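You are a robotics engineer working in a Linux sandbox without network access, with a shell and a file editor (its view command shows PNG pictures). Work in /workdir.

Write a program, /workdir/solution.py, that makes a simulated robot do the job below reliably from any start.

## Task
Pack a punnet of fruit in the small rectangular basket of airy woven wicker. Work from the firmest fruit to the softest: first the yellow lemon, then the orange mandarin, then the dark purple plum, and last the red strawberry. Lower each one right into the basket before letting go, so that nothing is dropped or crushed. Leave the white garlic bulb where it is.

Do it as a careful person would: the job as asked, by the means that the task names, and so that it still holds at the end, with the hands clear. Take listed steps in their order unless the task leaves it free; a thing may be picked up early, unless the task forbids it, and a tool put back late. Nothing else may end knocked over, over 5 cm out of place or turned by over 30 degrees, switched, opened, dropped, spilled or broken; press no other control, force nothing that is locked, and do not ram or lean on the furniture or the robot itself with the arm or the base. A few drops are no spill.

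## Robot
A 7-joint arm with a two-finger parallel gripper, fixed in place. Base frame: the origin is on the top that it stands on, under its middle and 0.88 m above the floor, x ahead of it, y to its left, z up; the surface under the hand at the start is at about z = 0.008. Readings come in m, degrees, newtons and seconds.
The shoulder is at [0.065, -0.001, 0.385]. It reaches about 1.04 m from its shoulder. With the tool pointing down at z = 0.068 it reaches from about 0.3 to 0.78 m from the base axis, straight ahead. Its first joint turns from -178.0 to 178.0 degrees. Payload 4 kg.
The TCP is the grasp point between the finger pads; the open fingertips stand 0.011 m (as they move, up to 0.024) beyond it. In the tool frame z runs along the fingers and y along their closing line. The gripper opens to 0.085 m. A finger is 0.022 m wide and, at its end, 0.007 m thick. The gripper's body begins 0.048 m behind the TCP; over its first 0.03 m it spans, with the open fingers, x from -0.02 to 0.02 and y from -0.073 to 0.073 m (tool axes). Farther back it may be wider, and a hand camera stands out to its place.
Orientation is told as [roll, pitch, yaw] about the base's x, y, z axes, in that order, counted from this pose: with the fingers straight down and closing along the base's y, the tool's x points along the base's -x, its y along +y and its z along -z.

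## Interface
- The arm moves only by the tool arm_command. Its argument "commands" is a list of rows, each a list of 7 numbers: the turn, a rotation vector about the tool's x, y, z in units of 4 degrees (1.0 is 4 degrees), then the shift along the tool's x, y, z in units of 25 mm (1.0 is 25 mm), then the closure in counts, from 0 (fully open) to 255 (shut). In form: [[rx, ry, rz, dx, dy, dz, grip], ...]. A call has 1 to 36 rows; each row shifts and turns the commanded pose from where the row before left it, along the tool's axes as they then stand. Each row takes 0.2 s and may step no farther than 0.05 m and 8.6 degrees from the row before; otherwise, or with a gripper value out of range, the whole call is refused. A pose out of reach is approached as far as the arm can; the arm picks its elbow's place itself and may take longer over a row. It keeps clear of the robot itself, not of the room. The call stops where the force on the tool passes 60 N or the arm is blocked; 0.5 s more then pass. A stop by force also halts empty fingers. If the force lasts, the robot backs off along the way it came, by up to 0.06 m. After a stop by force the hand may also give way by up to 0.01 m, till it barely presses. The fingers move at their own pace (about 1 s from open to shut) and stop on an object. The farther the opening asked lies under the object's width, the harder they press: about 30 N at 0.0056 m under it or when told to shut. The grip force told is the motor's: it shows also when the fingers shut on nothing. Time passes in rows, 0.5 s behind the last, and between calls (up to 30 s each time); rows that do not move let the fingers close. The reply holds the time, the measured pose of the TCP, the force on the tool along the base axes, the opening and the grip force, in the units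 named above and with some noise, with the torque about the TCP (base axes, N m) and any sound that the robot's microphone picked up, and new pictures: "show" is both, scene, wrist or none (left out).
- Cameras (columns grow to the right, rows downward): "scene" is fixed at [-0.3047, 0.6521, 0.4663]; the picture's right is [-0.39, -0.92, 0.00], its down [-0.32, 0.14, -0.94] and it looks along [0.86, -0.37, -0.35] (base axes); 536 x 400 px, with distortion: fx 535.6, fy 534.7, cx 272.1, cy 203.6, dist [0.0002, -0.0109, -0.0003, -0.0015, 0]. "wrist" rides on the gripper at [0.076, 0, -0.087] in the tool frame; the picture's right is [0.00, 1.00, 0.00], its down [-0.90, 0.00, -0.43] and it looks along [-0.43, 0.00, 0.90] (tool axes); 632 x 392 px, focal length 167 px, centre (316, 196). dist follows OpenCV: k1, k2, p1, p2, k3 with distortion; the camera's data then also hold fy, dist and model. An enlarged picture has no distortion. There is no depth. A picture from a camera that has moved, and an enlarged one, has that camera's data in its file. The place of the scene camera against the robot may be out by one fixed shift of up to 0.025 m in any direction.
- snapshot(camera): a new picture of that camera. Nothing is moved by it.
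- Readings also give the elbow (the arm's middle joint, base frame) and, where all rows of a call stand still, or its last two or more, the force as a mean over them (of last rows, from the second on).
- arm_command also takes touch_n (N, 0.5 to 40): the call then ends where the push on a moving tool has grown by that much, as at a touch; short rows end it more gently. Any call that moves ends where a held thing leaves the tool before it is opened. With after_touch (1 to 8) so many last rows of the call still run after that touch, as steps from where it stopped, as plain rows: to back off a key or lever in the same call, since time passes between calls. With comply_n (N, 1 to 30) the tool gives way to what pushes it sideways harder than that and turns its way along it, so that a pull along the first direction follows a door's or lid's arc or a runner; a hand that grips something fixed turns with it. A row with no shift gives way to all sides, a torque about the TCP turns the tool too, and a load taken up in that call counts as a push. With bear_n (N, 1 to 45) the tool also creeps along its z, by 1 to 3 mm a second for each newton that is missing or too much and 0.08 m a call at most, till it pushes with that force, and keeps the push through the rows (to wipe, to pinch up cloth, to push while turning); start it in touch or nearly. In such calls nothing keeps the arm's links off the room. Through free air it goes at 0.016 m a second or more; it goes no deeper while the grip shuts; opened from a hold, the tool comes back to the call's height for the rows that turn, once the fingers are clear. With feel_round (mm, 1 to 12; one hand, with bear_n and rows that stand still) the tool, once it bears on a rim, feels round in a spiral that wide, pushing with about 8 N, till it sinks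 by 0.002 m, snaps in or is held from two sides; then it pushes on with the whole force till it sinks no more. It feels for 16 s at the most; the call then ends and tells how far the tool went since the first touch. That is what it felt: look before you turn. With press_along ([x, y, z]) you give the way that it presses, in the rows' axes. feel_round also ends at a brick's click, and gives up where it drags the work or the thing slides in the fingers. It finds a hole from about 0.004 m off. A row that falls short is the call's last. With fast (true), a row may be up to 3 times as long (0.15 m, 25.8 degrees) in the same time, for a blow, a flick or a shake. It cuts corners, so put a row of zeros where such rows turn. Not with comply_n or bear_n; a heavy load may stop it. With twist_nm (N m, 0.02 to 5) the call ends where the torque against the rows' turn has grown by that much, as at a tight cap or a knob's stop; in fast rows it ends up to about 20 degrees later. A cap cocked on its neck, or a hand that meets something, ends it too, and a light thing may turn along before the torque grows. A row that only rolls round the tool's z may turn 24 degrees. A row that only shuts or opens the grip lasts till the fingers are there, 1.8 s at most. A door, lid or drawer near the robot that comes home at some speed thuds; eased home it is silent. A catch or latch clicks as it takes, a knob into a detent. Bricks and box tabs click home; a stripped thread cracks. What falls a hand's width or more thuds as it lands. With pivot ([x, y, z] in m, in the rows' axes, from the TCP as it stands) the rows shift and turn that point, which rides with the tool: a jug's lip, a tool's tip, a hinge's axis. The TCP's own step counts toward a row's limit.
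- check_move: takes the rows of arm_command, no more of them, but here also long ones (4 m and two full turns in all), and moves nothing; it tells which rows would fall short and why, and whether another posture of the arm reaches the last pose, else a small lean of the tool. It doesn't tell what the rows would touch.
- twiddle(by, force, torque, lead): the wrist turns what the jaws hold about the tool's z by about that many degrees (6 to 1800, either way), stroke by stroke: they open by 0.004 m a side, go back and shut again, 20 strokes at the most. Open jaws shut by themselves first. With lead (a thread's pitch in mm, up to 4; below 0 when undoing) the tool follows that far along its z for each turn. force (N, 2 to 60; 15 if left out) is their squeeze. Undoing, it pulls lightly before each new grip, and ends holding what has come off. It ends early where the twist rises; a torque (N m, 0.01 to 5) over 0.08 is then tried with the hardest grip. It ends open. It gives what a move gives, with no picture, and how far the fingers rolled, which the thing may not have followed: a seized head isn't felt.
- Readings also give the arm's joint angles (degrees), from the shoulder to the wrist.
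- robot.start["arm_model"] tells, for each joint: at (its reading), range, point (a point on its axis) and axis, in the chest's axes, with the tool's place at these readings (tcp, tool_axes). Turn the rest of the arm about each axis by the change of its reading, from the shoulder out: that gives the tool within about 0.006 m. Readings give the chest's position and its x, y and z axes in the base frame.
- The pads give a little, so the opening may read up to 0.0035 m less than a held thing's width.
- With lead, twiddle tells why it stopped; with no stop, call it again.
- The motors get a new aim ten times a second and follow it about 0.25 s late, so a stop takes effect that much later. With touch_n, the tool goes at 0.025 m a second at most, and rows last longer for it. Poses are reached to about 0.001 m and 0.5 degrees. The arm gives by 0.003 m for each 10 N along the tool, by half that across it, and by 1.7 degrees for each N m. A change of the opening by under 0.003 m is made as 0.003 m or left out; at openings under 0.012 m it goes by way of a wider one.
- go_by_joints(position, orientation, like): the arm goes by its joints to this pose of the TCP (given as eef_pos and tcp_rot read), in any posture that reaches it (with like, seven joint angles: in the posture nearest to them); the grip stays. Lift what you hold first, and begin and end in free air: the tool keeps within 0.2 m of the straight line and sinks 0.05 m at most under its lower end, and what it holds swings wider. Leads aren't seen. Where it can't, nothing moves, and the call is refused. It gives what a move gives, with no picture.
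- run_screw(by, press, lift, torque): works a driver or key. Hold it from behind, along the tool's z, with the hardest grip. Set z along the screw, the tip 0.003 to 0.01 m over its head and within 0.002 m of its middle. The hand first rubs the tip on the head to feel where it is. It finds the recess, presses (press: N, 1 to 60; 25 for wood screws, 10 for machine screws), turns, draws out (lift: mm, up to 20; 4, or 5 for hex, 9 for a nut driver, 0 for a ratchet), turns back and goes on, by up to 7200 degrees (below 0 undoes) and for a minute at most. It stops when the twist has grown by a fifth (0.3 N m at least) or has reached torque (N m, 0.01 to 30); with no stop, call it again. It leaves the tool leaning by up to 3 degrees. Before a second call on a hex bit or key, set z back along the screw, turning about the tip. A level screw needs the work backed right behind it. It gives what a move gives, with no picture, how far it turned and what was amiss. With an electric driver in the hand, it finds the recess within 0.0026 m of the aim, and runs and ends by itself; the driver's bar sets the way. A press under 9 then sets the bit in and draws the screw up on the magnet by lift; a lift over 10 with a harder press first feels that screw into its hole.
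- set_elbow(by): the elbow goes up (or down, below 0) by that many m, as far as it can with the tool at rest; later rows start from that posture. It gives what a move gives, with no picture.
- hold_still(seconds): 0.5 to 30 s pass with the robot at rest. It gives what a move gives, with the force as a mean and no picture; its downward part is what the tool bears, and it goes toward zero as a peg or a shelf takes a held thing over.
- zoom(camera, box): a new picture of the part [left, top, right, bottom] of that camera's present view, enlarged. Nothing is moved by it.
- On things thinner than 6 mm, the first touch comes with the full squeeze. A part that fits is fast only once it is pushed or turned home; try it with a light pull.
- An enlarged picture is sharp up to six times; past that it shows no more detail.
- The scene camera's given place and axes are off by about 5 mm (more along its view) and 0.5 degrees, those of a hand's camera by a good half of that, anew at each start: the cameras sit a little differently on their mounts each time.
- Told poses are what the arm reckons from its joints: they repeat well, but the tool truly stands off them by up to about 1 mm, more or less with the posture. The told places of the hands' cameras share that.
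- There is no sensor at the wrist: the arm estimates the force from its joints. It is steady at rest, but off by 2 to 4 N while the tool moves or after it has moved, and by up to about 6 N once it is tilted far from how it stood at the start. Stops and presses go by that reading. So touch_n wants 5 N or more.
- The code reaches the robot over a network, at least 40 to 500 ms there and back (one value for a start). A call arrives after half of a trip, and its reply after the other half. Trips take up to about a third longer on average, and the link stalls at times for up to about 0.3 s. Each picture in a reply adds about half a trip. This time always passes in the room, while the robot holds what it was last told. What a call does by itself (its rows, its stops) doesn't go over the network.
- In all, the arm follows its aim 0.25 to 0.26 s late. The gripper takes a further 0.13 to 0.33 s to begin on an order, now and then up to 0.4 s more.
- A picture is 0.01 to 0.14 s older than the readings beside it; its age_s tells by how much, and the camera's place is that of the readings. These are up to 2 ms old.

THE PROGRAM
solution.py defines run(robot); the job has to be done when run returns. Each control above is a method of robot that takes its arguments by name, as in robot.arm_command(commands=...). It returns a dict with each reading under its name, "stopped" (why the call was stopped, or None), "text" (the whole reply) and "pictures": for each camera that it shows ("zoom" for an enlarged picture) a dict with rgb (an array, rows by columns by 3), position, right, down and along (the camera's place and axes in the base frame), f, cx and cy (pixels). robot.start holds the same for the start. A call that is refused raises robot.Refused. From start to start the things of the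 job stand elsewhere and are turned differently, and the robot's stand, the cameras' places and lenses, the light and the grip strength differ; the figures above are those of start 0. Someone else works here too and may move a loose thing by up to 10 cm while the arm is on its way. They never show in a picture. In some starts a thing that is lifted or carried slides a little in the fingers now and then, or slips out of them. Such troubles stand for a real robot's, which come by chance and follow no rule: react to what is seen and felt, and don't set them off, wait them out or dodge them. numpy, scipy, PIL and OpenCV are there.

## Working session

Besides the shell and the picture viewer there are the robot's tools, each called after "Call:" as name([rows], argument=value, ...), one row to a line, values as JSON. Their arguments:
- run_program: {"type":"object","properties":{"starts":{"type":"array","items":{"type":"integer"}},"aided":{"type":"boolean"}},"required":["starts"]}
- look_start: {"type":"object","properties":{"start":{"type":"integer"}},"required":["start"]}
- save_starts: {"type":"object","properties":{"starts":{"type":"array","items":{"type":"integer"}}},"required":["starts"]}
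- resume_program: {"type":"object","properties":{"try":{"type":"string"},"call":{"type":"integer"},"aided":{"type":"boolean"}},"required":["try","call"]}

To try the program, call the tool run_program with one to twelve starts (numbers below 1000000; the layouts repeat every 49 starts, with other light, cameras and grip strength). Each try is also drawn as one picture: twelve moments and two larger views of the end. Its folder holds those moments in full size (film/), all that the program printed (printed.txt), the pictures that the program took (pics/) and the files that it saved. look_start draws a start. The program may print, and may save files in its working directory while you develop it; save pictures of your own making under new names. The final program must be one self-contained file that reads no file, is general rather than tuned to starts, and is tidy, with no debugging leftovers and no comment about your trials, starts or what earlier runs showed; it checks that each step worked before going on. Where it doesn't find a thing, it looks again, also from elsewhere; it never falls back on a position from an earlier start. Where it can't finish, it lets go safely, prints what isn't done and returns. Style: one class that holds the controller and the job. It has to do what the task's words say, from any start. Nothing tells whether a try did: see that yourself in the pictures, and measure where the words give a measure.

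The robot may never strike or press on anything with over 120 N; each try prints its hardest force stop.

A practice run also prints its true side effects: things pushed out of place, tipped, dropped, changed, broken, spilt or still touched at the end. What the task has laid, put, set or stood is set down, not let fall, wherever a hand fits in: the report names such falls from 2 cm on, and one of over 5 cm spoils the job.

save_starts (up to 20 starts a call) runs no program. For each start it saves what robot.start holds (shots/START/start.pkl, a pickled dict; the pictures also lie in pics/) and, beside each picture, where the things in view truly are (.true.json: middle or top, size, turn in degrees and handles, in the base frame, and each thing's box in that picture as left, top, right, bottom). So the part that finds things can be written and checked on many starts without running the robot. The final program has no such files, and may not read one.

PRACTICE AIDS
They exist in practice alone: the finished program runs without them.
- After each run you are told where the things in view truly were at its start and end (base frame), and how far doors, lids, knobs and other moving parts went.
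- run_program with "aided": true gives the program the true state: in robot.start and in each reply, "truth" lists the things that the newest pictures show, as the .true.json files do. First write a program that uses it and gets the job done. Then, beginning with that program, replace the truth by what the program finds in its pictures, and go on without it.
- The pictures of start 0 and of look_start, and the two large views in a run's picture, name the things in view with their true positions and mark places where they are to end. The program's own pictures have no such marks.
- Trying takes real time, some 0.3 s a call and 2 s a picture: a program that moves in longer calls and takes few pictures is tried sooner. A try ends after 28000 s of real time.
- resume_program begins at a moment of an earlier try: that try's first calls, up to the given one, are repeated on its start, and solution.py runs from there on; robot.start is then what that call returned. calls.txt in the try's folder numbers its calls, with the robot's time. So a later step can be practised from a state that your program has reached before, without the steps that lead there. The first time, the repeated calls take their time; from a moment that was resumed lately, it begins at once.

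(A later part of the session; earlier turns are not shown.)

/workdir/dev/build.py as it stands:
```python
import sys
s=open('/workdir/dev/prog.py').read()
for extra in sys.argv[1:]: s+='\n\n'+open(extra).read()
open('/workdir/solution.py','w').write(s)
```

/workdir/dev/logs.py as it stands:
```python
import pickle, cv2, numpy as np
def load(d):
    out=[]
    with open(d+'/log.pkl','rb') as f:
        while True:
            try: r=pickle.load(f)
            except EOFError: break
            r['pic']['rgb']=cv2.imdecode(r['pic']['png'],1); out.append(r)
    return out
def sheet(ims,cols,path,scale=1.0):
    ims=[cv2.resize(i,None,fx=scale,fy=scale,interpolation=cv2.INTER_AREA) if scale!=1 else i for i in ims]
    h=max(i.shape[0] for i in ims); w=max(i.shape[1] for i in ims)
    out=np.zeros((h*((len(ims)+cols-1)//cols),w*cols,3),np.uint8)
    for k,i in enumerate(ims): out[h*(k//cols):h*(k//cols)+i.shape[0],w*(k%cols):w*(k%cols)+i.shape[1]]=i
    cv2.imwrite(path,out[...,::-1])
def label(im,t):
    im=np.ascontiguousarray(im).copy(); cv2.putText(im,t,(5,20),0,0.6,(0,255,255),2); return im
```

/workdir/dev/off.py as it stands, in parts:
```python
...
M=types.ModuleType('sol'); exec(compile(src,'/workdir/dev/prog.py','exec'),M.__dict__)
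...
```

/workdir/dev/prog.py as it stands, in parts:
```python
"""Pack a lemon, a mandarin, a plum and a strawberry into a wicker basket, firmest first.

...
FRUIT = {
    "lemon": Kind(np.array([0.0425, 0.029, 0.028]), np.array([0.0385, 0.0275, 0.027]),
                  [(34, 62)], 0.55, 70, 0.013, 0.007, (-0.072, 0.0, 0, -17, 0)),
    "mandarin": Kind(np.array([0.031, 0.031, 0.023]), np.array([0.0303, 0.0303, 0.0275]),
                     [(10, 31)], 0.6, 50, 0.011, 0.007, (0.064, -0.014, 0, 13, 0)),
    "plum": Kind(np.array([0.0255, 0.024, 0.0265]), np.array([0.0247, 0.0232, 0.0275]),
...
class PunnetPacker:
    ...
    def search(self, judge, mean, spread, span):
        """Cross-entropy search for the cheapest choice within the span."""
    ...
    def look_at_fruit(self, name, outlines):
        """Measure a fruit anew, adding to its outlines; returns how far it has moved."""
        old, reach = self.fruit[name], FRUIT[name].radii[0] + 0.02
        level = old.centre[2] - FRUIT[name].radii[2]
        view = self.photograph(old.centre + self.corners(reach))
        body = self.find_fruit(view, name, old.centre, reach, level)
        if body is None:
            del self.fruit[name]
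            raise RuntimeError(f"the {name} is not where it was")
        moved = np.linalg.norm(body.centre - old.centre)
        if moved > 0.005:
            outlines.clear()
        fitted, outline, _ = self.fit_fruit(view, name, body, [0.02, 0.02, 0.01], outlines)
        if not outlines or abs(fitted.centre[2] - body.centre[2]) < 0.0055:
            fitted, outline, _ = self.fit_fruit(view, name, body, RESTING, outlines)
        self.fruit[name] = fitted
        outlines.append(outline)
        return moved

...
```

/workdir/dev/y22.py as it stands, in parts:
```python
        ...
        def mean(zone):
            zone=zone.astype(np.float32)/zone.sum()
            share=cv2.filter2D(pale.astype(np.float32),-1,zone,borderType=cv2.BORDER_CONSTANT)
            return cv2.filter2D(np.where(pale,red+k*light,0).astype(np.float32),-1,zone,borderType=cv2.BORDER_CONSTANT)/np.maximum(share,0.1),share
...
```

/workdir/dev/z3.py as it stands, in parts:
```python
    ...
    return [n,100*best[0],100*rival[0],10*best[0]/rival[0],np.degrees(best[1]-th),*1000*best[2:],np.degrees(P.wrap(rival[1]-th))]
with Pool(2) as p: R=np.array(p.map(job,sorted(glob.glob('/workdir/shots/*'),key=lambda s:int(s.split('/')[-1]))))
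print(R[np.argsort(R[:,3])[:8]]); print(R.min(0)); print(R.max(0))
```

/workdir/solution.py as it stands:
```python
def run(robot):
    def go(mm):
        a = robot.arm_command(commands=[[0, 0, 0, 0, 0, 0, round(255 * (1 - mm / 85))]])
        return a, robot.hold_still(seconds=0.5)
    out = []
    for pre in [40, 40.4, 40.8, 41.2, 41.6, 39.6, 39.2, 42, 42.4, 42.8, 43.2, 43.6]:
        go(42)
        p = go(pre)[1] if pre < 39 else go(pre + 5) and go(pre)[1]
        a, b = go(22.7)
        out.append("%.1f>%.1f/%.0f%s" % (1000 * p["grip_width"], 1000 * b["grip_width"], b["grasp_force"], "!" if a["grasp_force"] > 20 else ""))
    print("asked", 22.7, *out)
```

```bash
cd /workdir; python3 dev/build.py; cd dev; cat > z12.py <<'EOF'
from off import *
import json,re,os
Y={}
for d in glob.glob('/workdir/shots/*'):
    for f in glob.glob(d+'/**/*.true.json',recursive=True):
        j=json.load(open(f)); j=j if isinstance(j,list) else next(v for v in j.values() if isinstance(v,list))
        for t in j:
            if t.get('name') in ('strawberry','plum'): Y[int(d.split('/')[-1])%49,t['name']]=t['yaw']
Y.update({(33,'strawberry'):-122,(34,'strawberry'):23,(35,'strawberry'):-105,(28,'strawberry'):-173,(33,'plum'):64,(34,'plum'):-53,(35,'plum'):-147,(28,'plum'):-77})
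import sys
name=sys.argv[1]; a,b=2000*M.FRUIT[name].radii[:2]; R=[]
for f in sorted(glob.glob('/workdir/runs/0[2-4]*/trace.txt')):
    n=int(f.split('start')[1].split('/')[0]); T=open(f).read().split('\n')
    if (n%49,name) not in Y or 'not where it was' in open(f.replace('trace','printed')).read() or 'has moved' in open(f.replace('trace','printed')).read(): continue
    for i,l in enumerate(T):
        if '## squeeze '+name in l:
            k=next(x for x in T[i::-1] if ' arm_ (1,' in x); c=float(re.search(r'\(1, ([\d.]+)\)',k)[1]); yaw_=float(re.findall(r'\[([^\]]*)\]',k)[1].split(',')[2])
            sk=np.radians(yaw_+90-Y[n%49,name]); w=np.hypot(a*np.cos(sk),b*np.sin(sk)); m,r,F=map(float,l.split()[3:6])
            R.append([int(f.split('/')[3][:3]),n,w,m,85*(1-c/255),1000*r,F]); break
R=np.array(R); w,m,ask,r,F=R[:,2:].T
print(len(R),'true-width bins: n | measured-true mean sd min max | under min | compress max | gap min mean | F min')
for lo,hi in zip(np.linspace(b,a,5)[:-1],np.linspace(b,a,5)[1:]):
    s=(w>=lo-.01)&(w<=hi+.01); e=(m-w)[s]
    if s.any(): print(f'{lo:.1f}-{hi:.1f}',s.sum(),np.array([e.mean(),e.std(),e.min(),e.max()]),np.array([(w-ask)[s].min(),(w-ask)[s].max()]),round((w-r)[s].max(),1),np.array([(r-ask)[s].min(),(r-ask)[s].mean()]),F[s].min())
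u=w-ask; print('under bins: n | compress mean max | dent max | gap min mean')
for lo in np.arange(3.5,10,0.5):
    s=(u>=lo)&(u<lo+.5)
    if s.any(): print(lo,s.sum(),np.array([(w-r)[s].mean(),(w-r)[s].max(),(w-r-.12*F)[s].max(),(r-ask)[s].min(),(r-ask)[s].mean()]))
print(R[np.argsort(r-ask)[:8]])
EOF
python3 z12.py strawberry; python3 z12.py plum
```

```text
73 true-width bins: n | measured-true mean sd min max | under min | compress max | gap min mean | F min
26.0-26.8 29 [ 0.2  0.3 -0.5  0.9] [4.4 5.8] 2.5 [2.9 3.8] 5.0
26.8-27.5 5 [ 0.   0.5 -0.6  0.8] [4.5 5.8] 2.7 [2.8 3.2] 6.2
27.5-28.2 9 [-0.2  0.3 -0.6  0.5] [4.8 5.9] 2.4 [3.5 3.8] 8.8
28.2-29.0 30 [-0.4  0.4 -0.8  0.6] [4.8 6.2] 3.3 [2.3 3.5] 5.5
under bins: n | compress mean max | dent max | gap min mean
4.0 3 [1.2 1.2 0.6 3.2 3.2]
4.5 9 [1.3 2.  1.2 2.7 3.4]
5.0 27 [1.6 2.8 1.9 2.3 3.6]
5.5 30 [2.1 3.3 2.1 2.7 3.7]
6.0 4 [2.4 2.4 1.5 3.7 3.7]
[[  24.    63.    28.8   29.    23.7   26.     7.3]
 [  37.    26.    29.    28.3   23.    25.7    9.4]
 [  26.  8001.    28.7   28.9   23.7   26.4    5.5]
 [  45.   126.    28.4   29.    23.7   26.4    6.9]
 [  27.   151.    26.8   26.6   21.3   24.1    9.7]
 [  45.   112.    28.8   29.    23.7   26.5    6.2]
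 [  39.     5.    26.1   26.1   20.7   23.6   10.1]
 [  45.    82.    26.    26.    20.7   23.6   12.3]]
74 true-width bins: n | measured-true mean sd min max | under min | compress max | gap min mean | F min
48.0-48.8 62 [-0.2  0.2 -0.8  0.3] [7.1 8.2] 6.5 [1.7 3.4] 5.1
48.8-49.5 10 [-0.8  0.2 -1.  -0.5] [7.8 8.7] 5.4 [2.6 3.1] 7.6
49.5-50.2 2 [-0.7  0.1 -0.8 -0.6] [8.2 8.2] 5.4 [2.8 2.9] 9.4
50.2-51.0 2 [-0.6  0.3 -1.  -0.3] [7.7 8.5] 4.9 [3.6 3.7] 12.6
under bins: n | compress mean max | dent max | gap min mean
7.0 7 [4.6 5.  4.  2.2 2.8]
7.5 48 [4.2 5.4 4.2 2.5 3.5]
8.0 18 [5.2 6.5 5.8 1.7 3. ]
8.5 1 [4.9 4.9 3.8 3.8 3.8]
[[ 39.    5.   48.5  48.   40.3  42.    5.8]
 [ 27.  149.   48.1  48.4  41.   43.2   7.9]
 [ 27.  151.   48.   48.   40.3  42.8  11.8]
 [ 25.  103.   48.2  48.2  40.7  43.2   8.7]
 [ 26.   68.   49.3  48.8  41.3  43.9  10.2]
 [ 45.  105.   48.5  48.   40.3  42.9   9.1]
 [ 24.   59.   48.4  48.2  40.7  43.3   7.6]
 [ 30.  153.   48.6  48.8  41.3  44.    6.6]]
```

```bash
cd /workdir; cat > dev/sq3.sh <<'EOF'
cat > /workdir/solution.py <<EOT
def run(robot):
    turn, pre, ask = $1, $2, $3
    c = lambda mm: round(255 * (1 - mm / 85))
    if pre:
        robot.arm_command(commands=[[0, 0, 0, 0, 0, 0, c(52)]]); robot.hold_still(seconds=0.5)
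        robot.arm_command(commands=[[0, 0, 0, 0, 0, 0, c(pre)]]); robot.hold_still(seconds=0.5)
    if turn:
        robot.arm_command(commands=[[0, 0, -turn / 40, 0, 0, 0, c(pre)]] * 10)
    a = robot.arm_command(commands=[[0, 0, 0, 0, 0, 0, c(ask)]])
    b = robot.hold_still(seconds=1.0)
    print("yaw", b["tcp_rot"][2], "pre", pre, "asked", ask, [(s["grip_width"], s["grasp_force"]) for s in (a, b)])
EOT
EOF
sh dev/sq3.sh -62 40 19.33
```

```text
(no output)
```

Call:
resume_program(try="047_start195", call=106)

```text
start 195: the program ran to its end; ended at 211 s after 7 calls; force stops 0; side effects: strawberry broken; strawberry is still touched; picture: runs/059_start195/film.png
truly, at the start (base frame, m): lemon middle [0.484, 0.532, 0.036], turned -101.0 degrees; condiment basket middle [0.677, 0.072, 0.035], turned -90.0 degrees; mandarin middle [0.484, 0.671, 0.031], turned -169.0 degrees; plum middle [0.352, 0.348, 0.035], turned 138.0 degrees; strawberry middle [0.387, 0.655, 0.021], turned 8.0 degrees
truly, at the end (base frame, m): lemon middle [0.681, 0.004, 0.032], turned 24.0 degrees; condiment basket middle [0.676, 0.072, 0.035], turned -91.0 degrees; plum middle [0.689, 0.08, 0.031], turned -94.0 degrees; strawberry middle [0.388, 0.654, 0.021], turned 10.0 degrees; small glass middle [0.62, 0.5, 0.036], turned -90.0 degrees; red mug middle [0.619, 0.395, 0.058], turned -60.0 degrees; sink plug middle [0.24, 0.965, 0.021], turned -90.0 degrees; garlic middle [0.3, 0.23, 0.023], turned -90.0 degrees
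yaw 50.8 pre 40 asked 19.33 [(0.0224, 11.8), (0.0224, 11.6)]
```

```bash
cd /workdir; sh dev/sq3.sh -62 41 21.0
```

```text
(no output)
```

Call:
resume_program(try="047_start195", call=106)

```text
start 195: the program ran to its end; ended at 210 s after 7 calls; force stops 0; side effects: strawberry is still touched; picture: runs/060_start195/film.png
truly, at the start (base frame, m): lemon middle [0.484, 0.532, 0.036], turned -101.0 degrees; condiment basket middle [0.677, 0.072, 0.035], turned -90.0 degrees; mandarin middle [0.484, 0.671, 0.031], turned -169.0 degrees; plum middle [0.352, 0.348, 0.035], turned 138.0 degrees; strawberry middle [0.387, 0.655, 0.021], turned 8.0 degrees
truly, at the end (base frame, m): lemon middle [0.681, 0.004, 0.032], turned 24.0 degrees; condiment basket middle [0.676, 0.072, 0.035], turned -91.0 degrees; plum middle [0.689, 0.08, 0.031], turned -94.0 degrees; strawberry middle [0.388, 0.654, 0.021], turned 10.0 degrees; small glass middle [0.62, 0.5, 0.036], turned -90.0 degrees; red mug middle [0.619, 0.395, 0.058], turned -60.0 degrees; sink plug middle [0.24, 0.965, 0.021], turned -90.0 degrees; garlic middle [0.3, 0.23, 0.023], turned -90.0 degrees
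yaw 50.8 pre 41 asked 21.0 [(0.0237, 8.3), (0.0237, 8.1)]
```

```bash
cd /workdir; sh dev/sq3.sh 28 43 22.33
```

```text
(no output)
```

Call:
resume_program(try="047_start195", call=106)

```text
start 195: the program ran to its end; ended at 212 s after 7 calls; force stops 0; side effects: strawberry is still touched; picture: runs/061_start195/film.png
truly, at the start (base frame, m): lemon middle [0.484, 0.532, 0.036], turned -101.0 degrees; condiment basket middle [0.677, 0.072, 0.035], turned -90.0 degrees; mandarin middle [0.484, 0.671, 0.031], turned -169.0 degrees; plum middle [0.352, 0.348, 0.035], turned 138.0 degrees; strawberry middle [0.387, 0.655, 0.021], turned 8.0 degrees
truly, at the end (base frame, m): lemon middle [0.681, 0.004, 0.032], turned 24.0 degrees; condiment basket middle [0.676, 0.072, 0.035], turned -91.0 degrees; plum middle [0.689, 0.08, 0.031], turned -94.0 degrees; strawberry middle [0.387, 0.655, 0.021], turned 8.0 degrees; small glass middle [0.62, 0.5, 0.036], turned -90.0 degrees; red mug middle [0.619, 0.395, 0.058], turned -60.0 degrees; garlic middle [0.3, 0.23, 0.023], turned -90.0 degrees
yaw 97.9 pre 43 asked 22.33 [(0.0247, 6.2), (0.0244, 9.2)]
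```

```bash
cd /workdir; sh dev/sq3.sh 0 44 23.67
```

```text
(no output)
```

Call:
resume_program(try="047_start195", call=106)

```text
start 195: the program ran to its end; ended at 208 s after 6 calls; force stops 0; side effects: strawberry is still touched; picture: runs/062_start195/film.png
truly, at the start (base frame, m): lemon middle [0.484, 0.532, 0.036], turned -101.0 degrees; condiment basket middle [0.677, 0.072, 0.035], turned -90.0 degrees; mandarin middle [0.484, 0.671, 0.031], turned -169.0 degrees; plum middle [0.352, 0.348, 0.035], turned 138.0 degrees; strawberry middle [0.387, 0.655, 0.021], turned 8.0 degrees
truly, at the end (base frame, m): lemon middle [0.681, 0.004, 0.032], turned 24.0 degrees; condiment basket middle [0.676, 0.072, 0.035], turned -91.0 degrees; plum middle [0.689, 0.08, 0.031], turned -94.0 degrees; strawberry middle [0.388, 0.655, 0.021], turned 8.0 degrees; small glass middle [0.62, 0.5, 0.036], turned -90.0 degrees; red mug middle [0.619, 0.395, 0.058], turned -60.0 degrees; garlic middle [0.3, 0.23, 0.023], turned -90.0 degrees
yaw 69.9 pre 44 asked 23.67 [(0.0255, 12.7), (0.026, 7.6)]
```

```bash
cd /workdir; sh dev/sq3.sh 0 0 23.33
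```

```text
(no output)
```

Call:
resume_program(try="047_start195", call=106)

```text
start 195: the program ran to its end; ended at 203 s after 2 calls; force stops 0; side effects: strawberry broken; picture: runs/063_start195/film.png
truly, at the start (base frame, m): lemon middle [0.484, 0.532, 0.036], turned -101.0 degrees; condiment basket middle [0.677, 0.072, 0.035], turned -90.0 degrees; mandarin middle [0.484, 0.671, 0.031], turned -169.0 degrees; plum middle [0.352, 0.348, 0.035], turned 138.0 degrees; strawberry middle [0.387, 0.655, 0.021], turned 8.0 degrees
truly, at the end (base frame, m): lemon middle [0.681, 0.004, 0.032], turned 24.0 degrees; condiment basket middle [0.676, 0.072, 0.035], turned -91.0 degrees; plum middle [0.689, 0.08, 0.031], turned -94.0 degrees; strawberry middle [0.388, 0.655, 0.021], turned 8.0 degrees; small glass middle [0.62, 0.5, 0.036], turned -90.0 degrees; red mug middle [0.619, 0.395, 0.058], turned -60.0 degrees; garlic middle [0.3, 0.23, 0.023], turned -90.0 degrees
yaw 69.9 pre 0 asked 23.33 [(0.0239, 27.2), (0.0237, 0.0)]
```

```bash
cd /workdir; python3 dev/build.py
```

```text
(no output)
```

```bash
cd /workdir; md5sum dev/prog.py dev/prog_v11.py solution.py; wc -l dev/prog.py solution.py; grep -n "under\b\|measured_width" dev/prog.py
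```

```text
4f791bb47b1c4d9e7ec39e1707661f05  dev/prog.py
4f791bb47b1c4d9e7ec39e1707661f05  dev/prog_v11.py
4f791bb47b1c4d9e7ec39e1707661f05  solution.py
  1389 dev/prog.py
  1389 solution.py
  2778 total
20:# under: how far under its width the jaws are asked to close (m). Much more would crush it; with
23:Kind = namedtuple("Kind", "radii outline hues saturation chroma depth under slot")
68:# passes under the hood over the corner, with its elbow swung out by so much.
332:        """Cross the counter: over what stands on it, under the hood, turning away from the wall."""
365:        """Bring the hand out from under the hood, half unwinding its last joint."""
406:        self.set_opening(width - FRUIT[name].under)
943:    def measured_width(self, name, outline):
1156:        """Roll a hemmed-in fruit towards free space, under the shut fingertips."""
1223:        if not self.squeeze(name, self.measured_width(name, outlines[-1]) if outlines else width):
```

```bash
cd /workdir; sed -n 1,330p dev/prog.py
```

```text
"""Pack a lemon, a mandarin, a plum and a strawberry into a wicker basket, firmest first.

A pose is a 6-vector: the TCP's place (m), the hand's lean (a level rotation vector, rad)
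and its yaw (rad). A basket is (x, y, heading). All places are in the kitchen's frame, which is
found from the pictures: x points to the back wall, y along it to the sink, z up from the counter.
"""
from collections import namedtuple
from contextlib import suppress
from functools import partial
from itertools import product

import cv2
import numpy as np
from scipy.optimize import least_squares
from scipy.spatial.transform import Rotation

# radii: half length, width and height (m); outline: the ellipsoid that looks most like it (m);
# hues: ranges of its colours (deg), with their least saturation and their chroma in the shade;
# depth: how far the fingertips reach past its middle (m);
# under: how far under its width the jaws are asked to close (m). Much more would crush it; with
# much less the jaws take it for empty air and push through with all their force;
# slot: its place along and across the basket (m), and the hand's turn, roll and pitch there (deg).
Kind = namedtuple("Kind", "radii outline hues saturation chroma depth under slot")
Body = namedtuple("Body", "centre axes")
Post = namedtuple("Post", "centre radius top")
View = namedtuple("View", "rgb origin axes focal centre covered")

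FRUIT = {
    "lemon": Kind(np.array([0.0425, 0.029, 0.028]), np.array([0.0385, 0.0275, 0.027]),
                  [(34, 62)], 0.55, 70, 0.013, 0.007, (-0.072, 0.0, 0, -17, 0)),
    "mandarin": Kind(np.array([0.031, 0.031, 0.023]), np.array([0.0303, 0.0303, 0.0275]),
                     [(10, 31)], 0.6, 50, 0.011, 0.007, (0.064, -0.014, 0, 13, 0)),
    "plum": Kind(np.array([0.0255, 0.024, 0.0265]), np.array([0.0247, 0.0232, 0.0275]),
                 [(255, 355)], 0.35, 5, 0.013, 0.0075, (0.005, 0.020, 14, 0, 6)),
    "strawberry": Kind(np.array([0.0145, 0.013, 0.0135]), np.array([0.0136, 0.0124, 0.0142]),
                       [(-8, 11), (60, 140)], 0.5, 10, 0.009, 0.0053, (-0.006, -0.025, 0, 0, 0)),
}

BASKET_HALF = np.array([0.125, 0.055])
BASKET_CORNER = 0.015
BASKET_WALL = 0.004
BASKET_RIM = 0.070
VESSELS = {"mug": (0.036, 0.108), "glass": (0.022, 0.063)}  # the rim's radius and level
GARLIC_RADIUS = 0.024

# Straight edges of the built-in furniture: the axis that each lies across, its place on that axis,
# its two ends on the other axis, and whether the picture grows brighter (1) or darker (-1) there.
KITCHEN_EDGES = [
    (0, 0.719, 0.00, 1.00, -1), (0, 0.734, 0.00, 1.00, 1),   # the foot of the wall
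    (0, 0.048, 0.38, 1.20, 1),                               # the counter's front
    (1, 0.119, 0.12, 0.60, -1), (1, 0.129, 0.12, 0.60, 1),   # joints between its tiles
    (1, 0.226, 0.12, 0.60, -1), (1, 0.236, 0.12, 0.60, 1),
    (0, 0.406, 0.06, 0.25, -1), (0, 0.415, 0.06, 0.25, 1),
    (0, 0.509, 0.02, 0.25, -1), (0, 0.518, 0.02, 0.25, 1),
    (0, 0.182, 0.31, 1.20, -1), (0, 0.195, 0.31, 1.20, 1),   # the sink unit's front, back and end
    (0, 0.675, 0.30, 0.90, -1), (0, 0.685, 0.30, 0.90, 1),
    (1, 0.264, 0.22, 0.64, -1), (1, 0.276, 0.22, 0.64, 1),
    (0, 0.402, 0.34, 0.66, -1), (0, 0.448, 0.34, 0.66, -1),  # the drainboard's middle grooves
    (0, 0.494, 0.34, 0.66, -1), (0, 0.539, 0.34, 0.66, -1),
    (0, 0.273, 0.76, 0.91, -1), (0, 0.540, 0.77, 0.92, 1),   # the small basin
    (1, 0.733, 0.30, 0.52, -1), (1, 0.940, 0.30, 0.52, 1),
    (0, 0.243, 1.03, 1.20, -1), (1, 0.991, 0.30, 0.58, -1),  # the large basin
]
KITCHEN, KITCHEN_HALF = np.array([0.40, 0.60]), np.array([0.36, 0.60])

# The working area's middle and half size, the drainboard's level, the back wall, the near lower
# corner of the window frame that stands out from it, and the highest TCP level at which the arm
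# passes under the hood over the corner, with its elbow swung out by so much.
COUNTER, COUNTER_HALF = np.array([0.43, 0.42]), np.array([0.29, 0.40])
BOARD_Z = 0.008
WALL_X = 0.724
WINDOW = np.array([0.698, 0.21, 0.31])
LOW_Z = 0.17
SWING = np.radians(68)

STAGE = np.array([0.27, 0.43, 0.32])
WALL_VIEW = np.array([0.55, 0.29, 0.19, 0.0, 0.0, np.pi])
SURVEY = np.array([0.45, 0.37, 0.38, 0.0, 0.0, np.pi])
SURVEY_JOINTS = np.array([77.0, 53.0, 86.0, 67.0, -53.0, 101.0, -8.0])
SURVEY_SHIFTS = [(0.0, 0.0, 0.0), (-0.11, 0.02, -0.03), (0.0, 0.17, -0.08), (-0.1, 0.18, -0.1)]
RESTING = [0.02, 0.02, 0.0003]  # the doubt about the place of a fruit that lies at a known level
MAX_OPENING = 0.085
RELEASE_GAP = 0.0065
DOWN = np.diag([-1.0, 1.0, -1.0])
UP = np.array([0.0, 0.0, 1.0])


class PunnetPacker:
    """The robot's controller and the packing job. A step that goes wrong raises RuntimeError."""

    def __init__(self, robot):
        self.robot = robot
        self.state = robot.start
        self.opening = MAX_OPENING
        self.random = np.random.default_rng(0)

        model = robot.start["arm_model"]
        joints = np.array(model["point"] + [model["tcp"]]) + robot.start["chest position"]
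        self.base_shoulder = joints[1]
        self.upper_arm, self.forearm, self.hand_length = np.linalg.norm(
            np.diff(joints[[1, 3, 5, 7]], axis=0), axis=1)

        self.kitchen = Body(np.zeros(3), np.eye(3))  # its origin and axes in the base frame
        self.basket = None
        self.slot_signs = None
        self.posts = {}
        self.fruit = {}
        self.packed = []
        self.fallen = set()
        self.held = None
        self.in_hand = None
        self.shown_in_hand = None
        self.taken_from = None
        self.failed_grasps = []
        self.blocked_descents = 0
        self.retakes = 0
        self.bumps = 0

        self.mount_error = np.zeros(3)
        tool, view = self.axes(self.pose), self.view_of(robot.start["pictures"]["wrist"])
        self.tool_view = view._replace(origin=(view.origin - self.pose[:3]) @ tool,
                                       axes=tool.T @ view.axes)

    # ------------------------------------------------------------------ geometry

    @staticmethod
    def wrap(angle):
        return (angle + np.pi) % (2 * np.pi) - np.pi

    @staticmethod
    def unit(vector):
        return vector / np.maximum(np.linalg.norm(vector, axis=-1, keepdims=True), 1e-12)

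    @staticmethod
    def spin(yaw):
        return Rotation.from_rotvec(np.multiply.outer(yaw, UP)).as_matrix()

    def axes(self, pose):
        """The tool's axes, as columns, for one pose or many."""
        lean = Rotation.from_rotvec(pose[..., 3:] * [1, 1, 0]).as_matrix()
        return lean @ self.spin(pose[..., 5]) @ DOWN

    def pose_of(self, place, axes):
        fingers = axes[..., 2]
        lean = self.unit(np.cross(fingers, UP)) * np.arccos(np.clip(-fingers[..., 2:], -1, 1))
        level = Rotation.from_rotvec(-lean).as_matrix() @ axes @ DOWN
        yaw = np.arctan2(level[..., 1, 0], level[..., 0, 0])
        return np.concatenate([place, lean[..., :2], yaw[..., None]], axis=-1)

    def from_base(self, point):
        return (point - self.kitchen.centre) @ self.kitchen.axes

    @property
    def shoulder(self):
        return self.from_base(self.base_shoulder)

    @property
    def pose(self):
        turn = Rotation.from_euler("xyz", self.state["tcp_rot"], degrees=True).as_matrix()
        axes = self.kitchen.axes.T @ turn @ DOWN
        return self.pose_of(self.from_base(self.state["eef_pos"]), axes)

    def backed(self, pose, distance):
        """The pose drawn back along the fingers."""
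        moved = pose.copy()
        moved[..., :3] -= self.axes(pose)[..., 2] * np.asarray(distance)[..., None]
        return moved

    def raised(self, pose, height):
        """The pose drawn back along the fingers till the TCP is at that height."""
        return self.backed(pose, (pose[..., 2] - height) / self.axes(pose)[..., 2, 2])

    def in_basket_frame(self, points):
        return (points - [*self.basket[:2], 0.0]) @ self.spin(self.basket[2])

    def from_basket_frame(self, points):
        return points @ self.spin(self.basket[2]).T + [*self.basket[:2], 0.0]

    def inside_basket(self, point):
        return bool(np.all(np.abs(self.in_basket_frame(point)[:2]) < BASKET_HALF))

    # ------------------------------------------------------------------ the arm

    def arm_frame(self, pose):
        """The wrist's place and distance, and the axes out to it, to the left and up."""
        wrist = self.backed(pose, self.hand_length)[..., :3]
        span = np.linalg.norm(wrist - self.shoulder, axis=-1, keepdims=True)
        out = (wrist - self.shoulder) / span
        left = self.unit(np.cross(UP, out))
        return wrist, span, out, left, np.cross(out, left)

    def swing(self):
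        """How far the elbow is swung out to the left, about the line from shoulder to wrist."""
        _, _, _, left, up = self.arm_frame(self.pose)
        elbow = self.from_base(self.state["elbow"]) - self.shoulder
        return np.arctan2(elbow @ left, elbow @ up)

    def elbow_at(self, pose, swing):
        _, span, out, left, up = self.arm_frame(pose)
        along = (span ** 2 + self.upper_arm ** 2 - self.forearm ** 2) / (2 * span)
        aside = np.sqrt(np.maximum(self.upper_arm ** 2 - along ** 2, 0.0))
        return self.shoulder + along * out + aside * (np.cos(swing) * up + np.sin(swing) * left)

    def last_joint(self, pose, swing=SWING):
        """The angle that the arm's last joint takes at a pose."""
        axes = self.axes(pose)
        forearm = self.arm_frame(pose)[0] - self.elbow_at(pose, swing)
        hinge = np.cross(forearm, axes[..., 2])
        return np.arctan2(np.sum(hinge * axes[..., 0], -1), -np.sum(hinge * axes[..., 1], -1))

    def strain(self, pose):
        """Zero where the arm takes a pose with ease; grows near its limits of reach and turn."""
        span = self.arm_frame(pose)[1][..., 0]
        joint = self.last_joint(pose)
        too_far = np.maximum(span - (self.upper_arm + self.forearm - 0.014), 0.0)
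        too_near = np.maximum(0.28 - span, 0.0)
        twisted = np.maximum(joint - np.radians(150), 0) + np.maximum(-joint - np.radians(160), 0)
        return too_far + too_near + 0.03 * twisted

    def counts(self):
        return int(np.clip(round(255 * (1 - self.opening / MAX_OPENING)), 0, 255))

    def command(self, rows, **options):
        self.state = self.robot.arm_command(commands=np.asarray(rows, float).tolist(), **options)
        if self.held and (self.state["stopped"] or not self.grips()):
            self.rest()
            self.confirm_hold()

    def rest(self, seconds=0.5):
        self.state = self.robot.hold_still(seconds=seconds)

    @staticmethod
    def line(start, goal, step=0.03):
        """Poses one row apart from start to goal."""
        change = goal - start
        turn = np.linalg.norm(change[3:5]) + abs(change[5])
        count = int(np.ceil(max(np.linalg.norm(change[:3]) / step, turn / np.radians(7.5), 1)))
        return start + np.linspace(0, 1, count + 1)[1:, None] * change

    def follow(self, path, **options):
        """Run along the poses; returns why the arm stopped, or None."""
        for first in range(0, len(path), 30):
            poses = np.vstack([self.pose, path[first:first + 30]])
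            axes = self.axes(poses)
            back = axes[:-1].transpose(0, 2, 1)
            turns = Rotation.from_matrix(back @ axes[1:]).as_rotvec(degrees=True) / 4
            shifts = np.einsum("nij,nj->ni", back, np.diff(poses[:, :3], axis=0)) / 0.025
            if np.linalg.norm(turns[0]) > 2.1 or np.linalg.norm(shifts[0]) > 1.95:
                return "it fell short"
            grip = np.full((len(turns), 1), self.counts())
            self.command(np.hstack([turns, shifts, grip]), **options)
            if self.state["stopped"]:
                return self.state["stopped"]
        return None

    def off_by(self, goal):
        """The way from the present pose to the goal, turning the short way round."""
        change = goal - self.pose
        change[5] = self.wrap(change[5])
        return change

    def way_to(self, goal, step=0.03):
        return self.line(self.pose, self.pose + self.off_by(goal), step)

    def glide(self, path):
        """Run along poses in free air; if something is in the way, back off from it."""
        trail = np.vstack([self.pose, path])
        stopped = self.follow(path)
        if stopped:
            self.bumps += 1
            gaps = [np.linalg.norm(self.off_by(pose) * [1, 1, 1, 0.3, 0.3, 0.1]) for pose in trail]
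            self.follow(self.way_to(trail[max(np.argmin(gaps) - 2, 0)], 0.015))
            raise RuntimeError(f"the arm was stopped: {stopped}")

    def arrive(self, goal):
        """Go straight to a pose in free air, and make sure of it."""
        for _ in range(3):
            change = self.off_by(goal)
            if np.linalg.norm(change[:3]) < 0.0015 and np.linalg.norm(change[3:]) < 0.012:
                return
            self.glide(self.way_to(goal))
        if np.linalg.norm(self.off_by(goal)[:3]) > 0.005:
            raise RuntimeError("a pose was out of reach")

    def feel_down(self, goal, step):
        """Go gently to a pose; False if something is in the way."""
        for _ in range(4):
            before = np.array(self.state["force"])
            if not self.follow(self.way_to(goal, step), touch_n=6.0):
                return True
            left = np.linalg.norm(self.off_by(goal)[:3])
            if left < 0.002:
                return True
            if np.linalg.norm(self.state["force"] - before) > 3.5:
                return False
        return False

    def go_by_joints(self, pose, like):
        """Go to a pose in the posture nearest to these joint angles."""
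        origin, axes = self.kitchen
        turn = Rotation.from_matrix(axes @ self.axes(pose) @ DOWN)
        self.state = self.robot.go_by_joints(
            position=(origin + axes @ pose[:3]).tolist(),
            orientation=turn.as_euler("xyz", degrees=True).tolist(),
            like=np.degrees(like).tolist())

    def swing_by(self, angle):
        """Swing the elbow a little. It goes by the joints, as its height doesn't tell its side."""
        model, joints = self.robot.start["arm_model"], np.radians(self.state["joint angles"])
        turn, axes = Rotation.identity(), []
        for axis, change in zip(model["axis"], joints - np.radians(model["at"])):
            axes.append(turn.apply(axis))
            turn = Rotation.from_rotvec(change * axes[-1]) * turn
        out = self.kitchen.axes @ self.arm_frame(self.pose)[2]
        upper, lower = (np.linalg.solve(np.transpose(ball), out) for ball in (axes[:3], axes[4:]))
        with suppress(self.robot.Refused):
            self.go_by_joints(self.pose, joints + angle * np.r_[-upper, 0.0, lower])

    def keep_elbow_out(self):
        """Restore the elbow's swing, here or else in mid counter, where it has more room."""
        for attempt in range(9):
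            lack = SWING - self.swing()
            if np.radians(-32) < lack < np.radians(9):
                return
            if attempt == 4:
                self.travel(np.r_[SURVEY[:2], self.pose[2], 0.0, 0.0, self.pose[5]])
            else:
                self.swing_by(np.clip(lack, -0.25, 0.25))
        raise RuntimeError("the elbow did not swing out")
```

```bash
cd /workdir; sed -n 330,470p dev/prog.py
```

```text
    def travel(self, goal):
        """Cross the counter: over what stands on it, under the hood, turning away from the wall."""
        start, goal = self.pose, goal.copy()
        joint_now = np.radians(self.state["joint angles"][6])
        joint_turn = self.last_joint(goal) - joint_now
        goal[5] = start[5] + joint_turn - self.wrap(joint_turn - (goal[5] - start[5]))

        paths = [self.path_over(start, goal, self.travel_height() + extra, WALL_X - off_wall)
                 for extra in (0.0, VESSELS["mug"][1] - BASKET_RIM) for off_wall in (0.0, 0.13)]
        self.glide(next(filter(self.is_free, paths), paths[-1]))
        self.arrive(goal)

    def path_over(self, start, goal, level, farthest):
        stops = [start]
        for end in (start, goal):
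            over = self.raised(end, max(min(end[2], LOW_Z), level))
            over[0] = min(over[0], farthest)
            stops.append(over)
        stops.append(goal)
        return np.vstack([self.line(a, b) for a, b in zip(stops, stops[1:])
                          if np.abs(a - b).max() > 0.002] or [goal])

    def is_free(self, path):
        room = self.room_clearance(self.placed_points(path, self.hand_and_load()))
        return room.min() > min(0.015, room[0] - 0.002, room[-1] - 0.002)

    def travel_height(self):
        """The TCP level at which the fingers and their load pass over the basket and the fruit."""
        hang = 0.025
        if self.held:
            hang = max(hang, self.in_hand.centre[2] + FRUIT[self.held].radii[1] + 0.004)
        return BASKET_RIM + 0.018 + hang

    def leave_corner(self):
        """Bring the hand out from under the hood, half unwinding its last joint."""
        away = self.pose
        away[5] += (np.arctan2(STAGE[1], STAGE[0]) - np.arctan2(away[1], away[0])
                    - 0.5 * np.radians(self.state["joint angles"][6]))
        away[:3] = STAGE
        self.arrive(away)

    def take_posture(self):
        """Go to the survey pose, with the elbow swung out to the left."""
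        like = np.radians(SURVEY_JOINTS)
        like[0] += np.arctan2(self.kitchen.axes[1, 0], self.kitchen.axes[0, 0])
        if self.state["joint angles"][1] < 0:
            like[:3] = like[0] - np.pi, -like[1], like[2] - np.pi
        self.go_by_joints(SURVEY, self.wrap(like))
        if self.state["stopped"] or self.swing() < SWING / 2:
            raise RuntimeError("the elbow did not swing out")

    # ------------------------------------------------------------------ the gripper

    @staticmethod
    def tip_reach(opening):
        """How far the fingertips stand beyond the TCP."""
        return np.sqrt(0.0572 ** 2 - (opening / 2 - 0.005) ** 2) - 0.032

    def set_opening(self, opening):
        """Drive the fingers to an opening and wait till they are there or rest on something."""
        self.opening = float(np.clip(opening, 0.0, MAX_OPENING))
        self.state = self.robot.arm_command(commands=[[0, 0, 0, 0, 0, 0, self.counts()]])
        for _ in range(4):
            width = self.state["grip_width"]
            if abs(width - self.opening) < 0.001 and self.state["grasp_force"] < 1.0:
                return
            self.rest()
            if abs(self.state["grip_width"] - width) < 0.0003:
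                return

    def grips(self):
        return self.state["grasp_force"] > 1.5

    def squeeze(self, name, width):
        """Close on a fruit in one go, since each further closing would add to the dent."""
        self.set_opening(width - FRUIT[name].under)
        self.rest()
        return self.grips()

    def confirm_hold(self):
        """Make sure that the fruit is still in the hand; if not, let it come to rest."""
        if not self.grips():
            name, self.held, self.retakes = self.held, None, 3
            self.fallen.add(name)
            self.rest(1.5)
            raise RuntimeError(f"the {name} slipped out of the fingers")

    # ------------------------------------------------------------------ clearances

    def hand_points(self, opening):
        """Points on the hand's skin, in the tool frame."""
        half, tip = opening / 2, self.tip_reach(opening)
        # Along a finger's back: out from the pad, up from the tip, half its width.
        edge = np.array([(0, 0, 11), (7, 0, 11), (12.5, 5, 9), (14.5, 35, 9), (15.6, 39, 11),
                         (21, 42, 13.5), (28, 45, 13.5), (32, 51, 13.5), (32, 57, 13.5),
                         (max(36, 66.5 - 1000 * half), 98, 13.5)]) / 1000
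        run = np.r_[0, np.cumsum(np.linalg.norm(np.diff(edge[:, :2], axis=0), axis=1))]
        marks = np.union1d(run, np.arange(0.0, run[-1], 0.007))
        finger = [[np.interp(mark, run, column) for column in edge.T] for mark in marks]
        finger += [(0.007, up, 0.011) for up in (0.01, 0.02, 0.03)]
        finger += [(0.008, up, 0.018) for up in (0.043, 0.055, 0.07)]
        points = [(x * wide, y * (half + out), tip - up)
                  for out, up, wide in finger for x in (-1, 1) for y in (-1, 1)]
        for x_range, wide, z_range in (((-0.055, -0.03), 0.02, (-0.075, -0.12)),
                                       ((0.06, 0.097), 0.018, (-0.075, -0.11)),
                                       ((0.03, 0.077), 0.047, (-0.14, -0.165))):
            points += [(x, y, z) for x in x_range for y in (-wide, wide) for z in z_range]
        points += [(0.046 * np.cos(a), 0.046 * np.sin(a), z)
                   for a in np.arange(8) * np.pi / 4 for z in (-0.1, -0.2, -0.31)]
        return np.array(points)

    @staticmethod
    def skin(name, body, count=100):
        """Points spread evenly over a fruit."""
        index = np.arange(count) + 0.5
        z, angle = 1 - 2 * index / count, 2.39996 * index
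        ball = np.column_stack([np.sqrt(1 - z * z) * np.cos(angle),
                                np.sqrt(1 - z * z) * np.sin(angle), z])
        return body.centre + (ball * FRUIT[name].radii) @ body.axes.T

    def hand_and_load(self):
        points = self.hand_points(self.opening)
        return np.vstack([points, self.skin(self.held, self.in_hand)]) if self.held else points

    def placed_points(self, poses, points, sweep=(0.0,)):
        """Tool-frame points at each pose, and on the way in along the fingers."""
        swept = np.vstack([points - back * UP for back in sweep])
        return swept @ self.axes(poses).transpose(0, 2, 1) + poses[:, None, :3]

    @staticmethod
    def prism_distance(outside, above):
        """Signed distance from an upright prism, given those from its outline and its top."""
        return np.where((outside > 0) & (above > 0), np.hypot(outside, above),
                        np.maximum(outside, above))

    def outline_distance(self, points):
        """Signed level distance from the basket's outline, positive outside."""
        over = np.abs(self.in_basket_frame(points)[..., :2]) - (BASKET_HALF - BASKET_CORNER)
        along, across = over[..., 0], over[..., 1]
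        return self.prism_distance(along, across) - BASKET_CORNER
```

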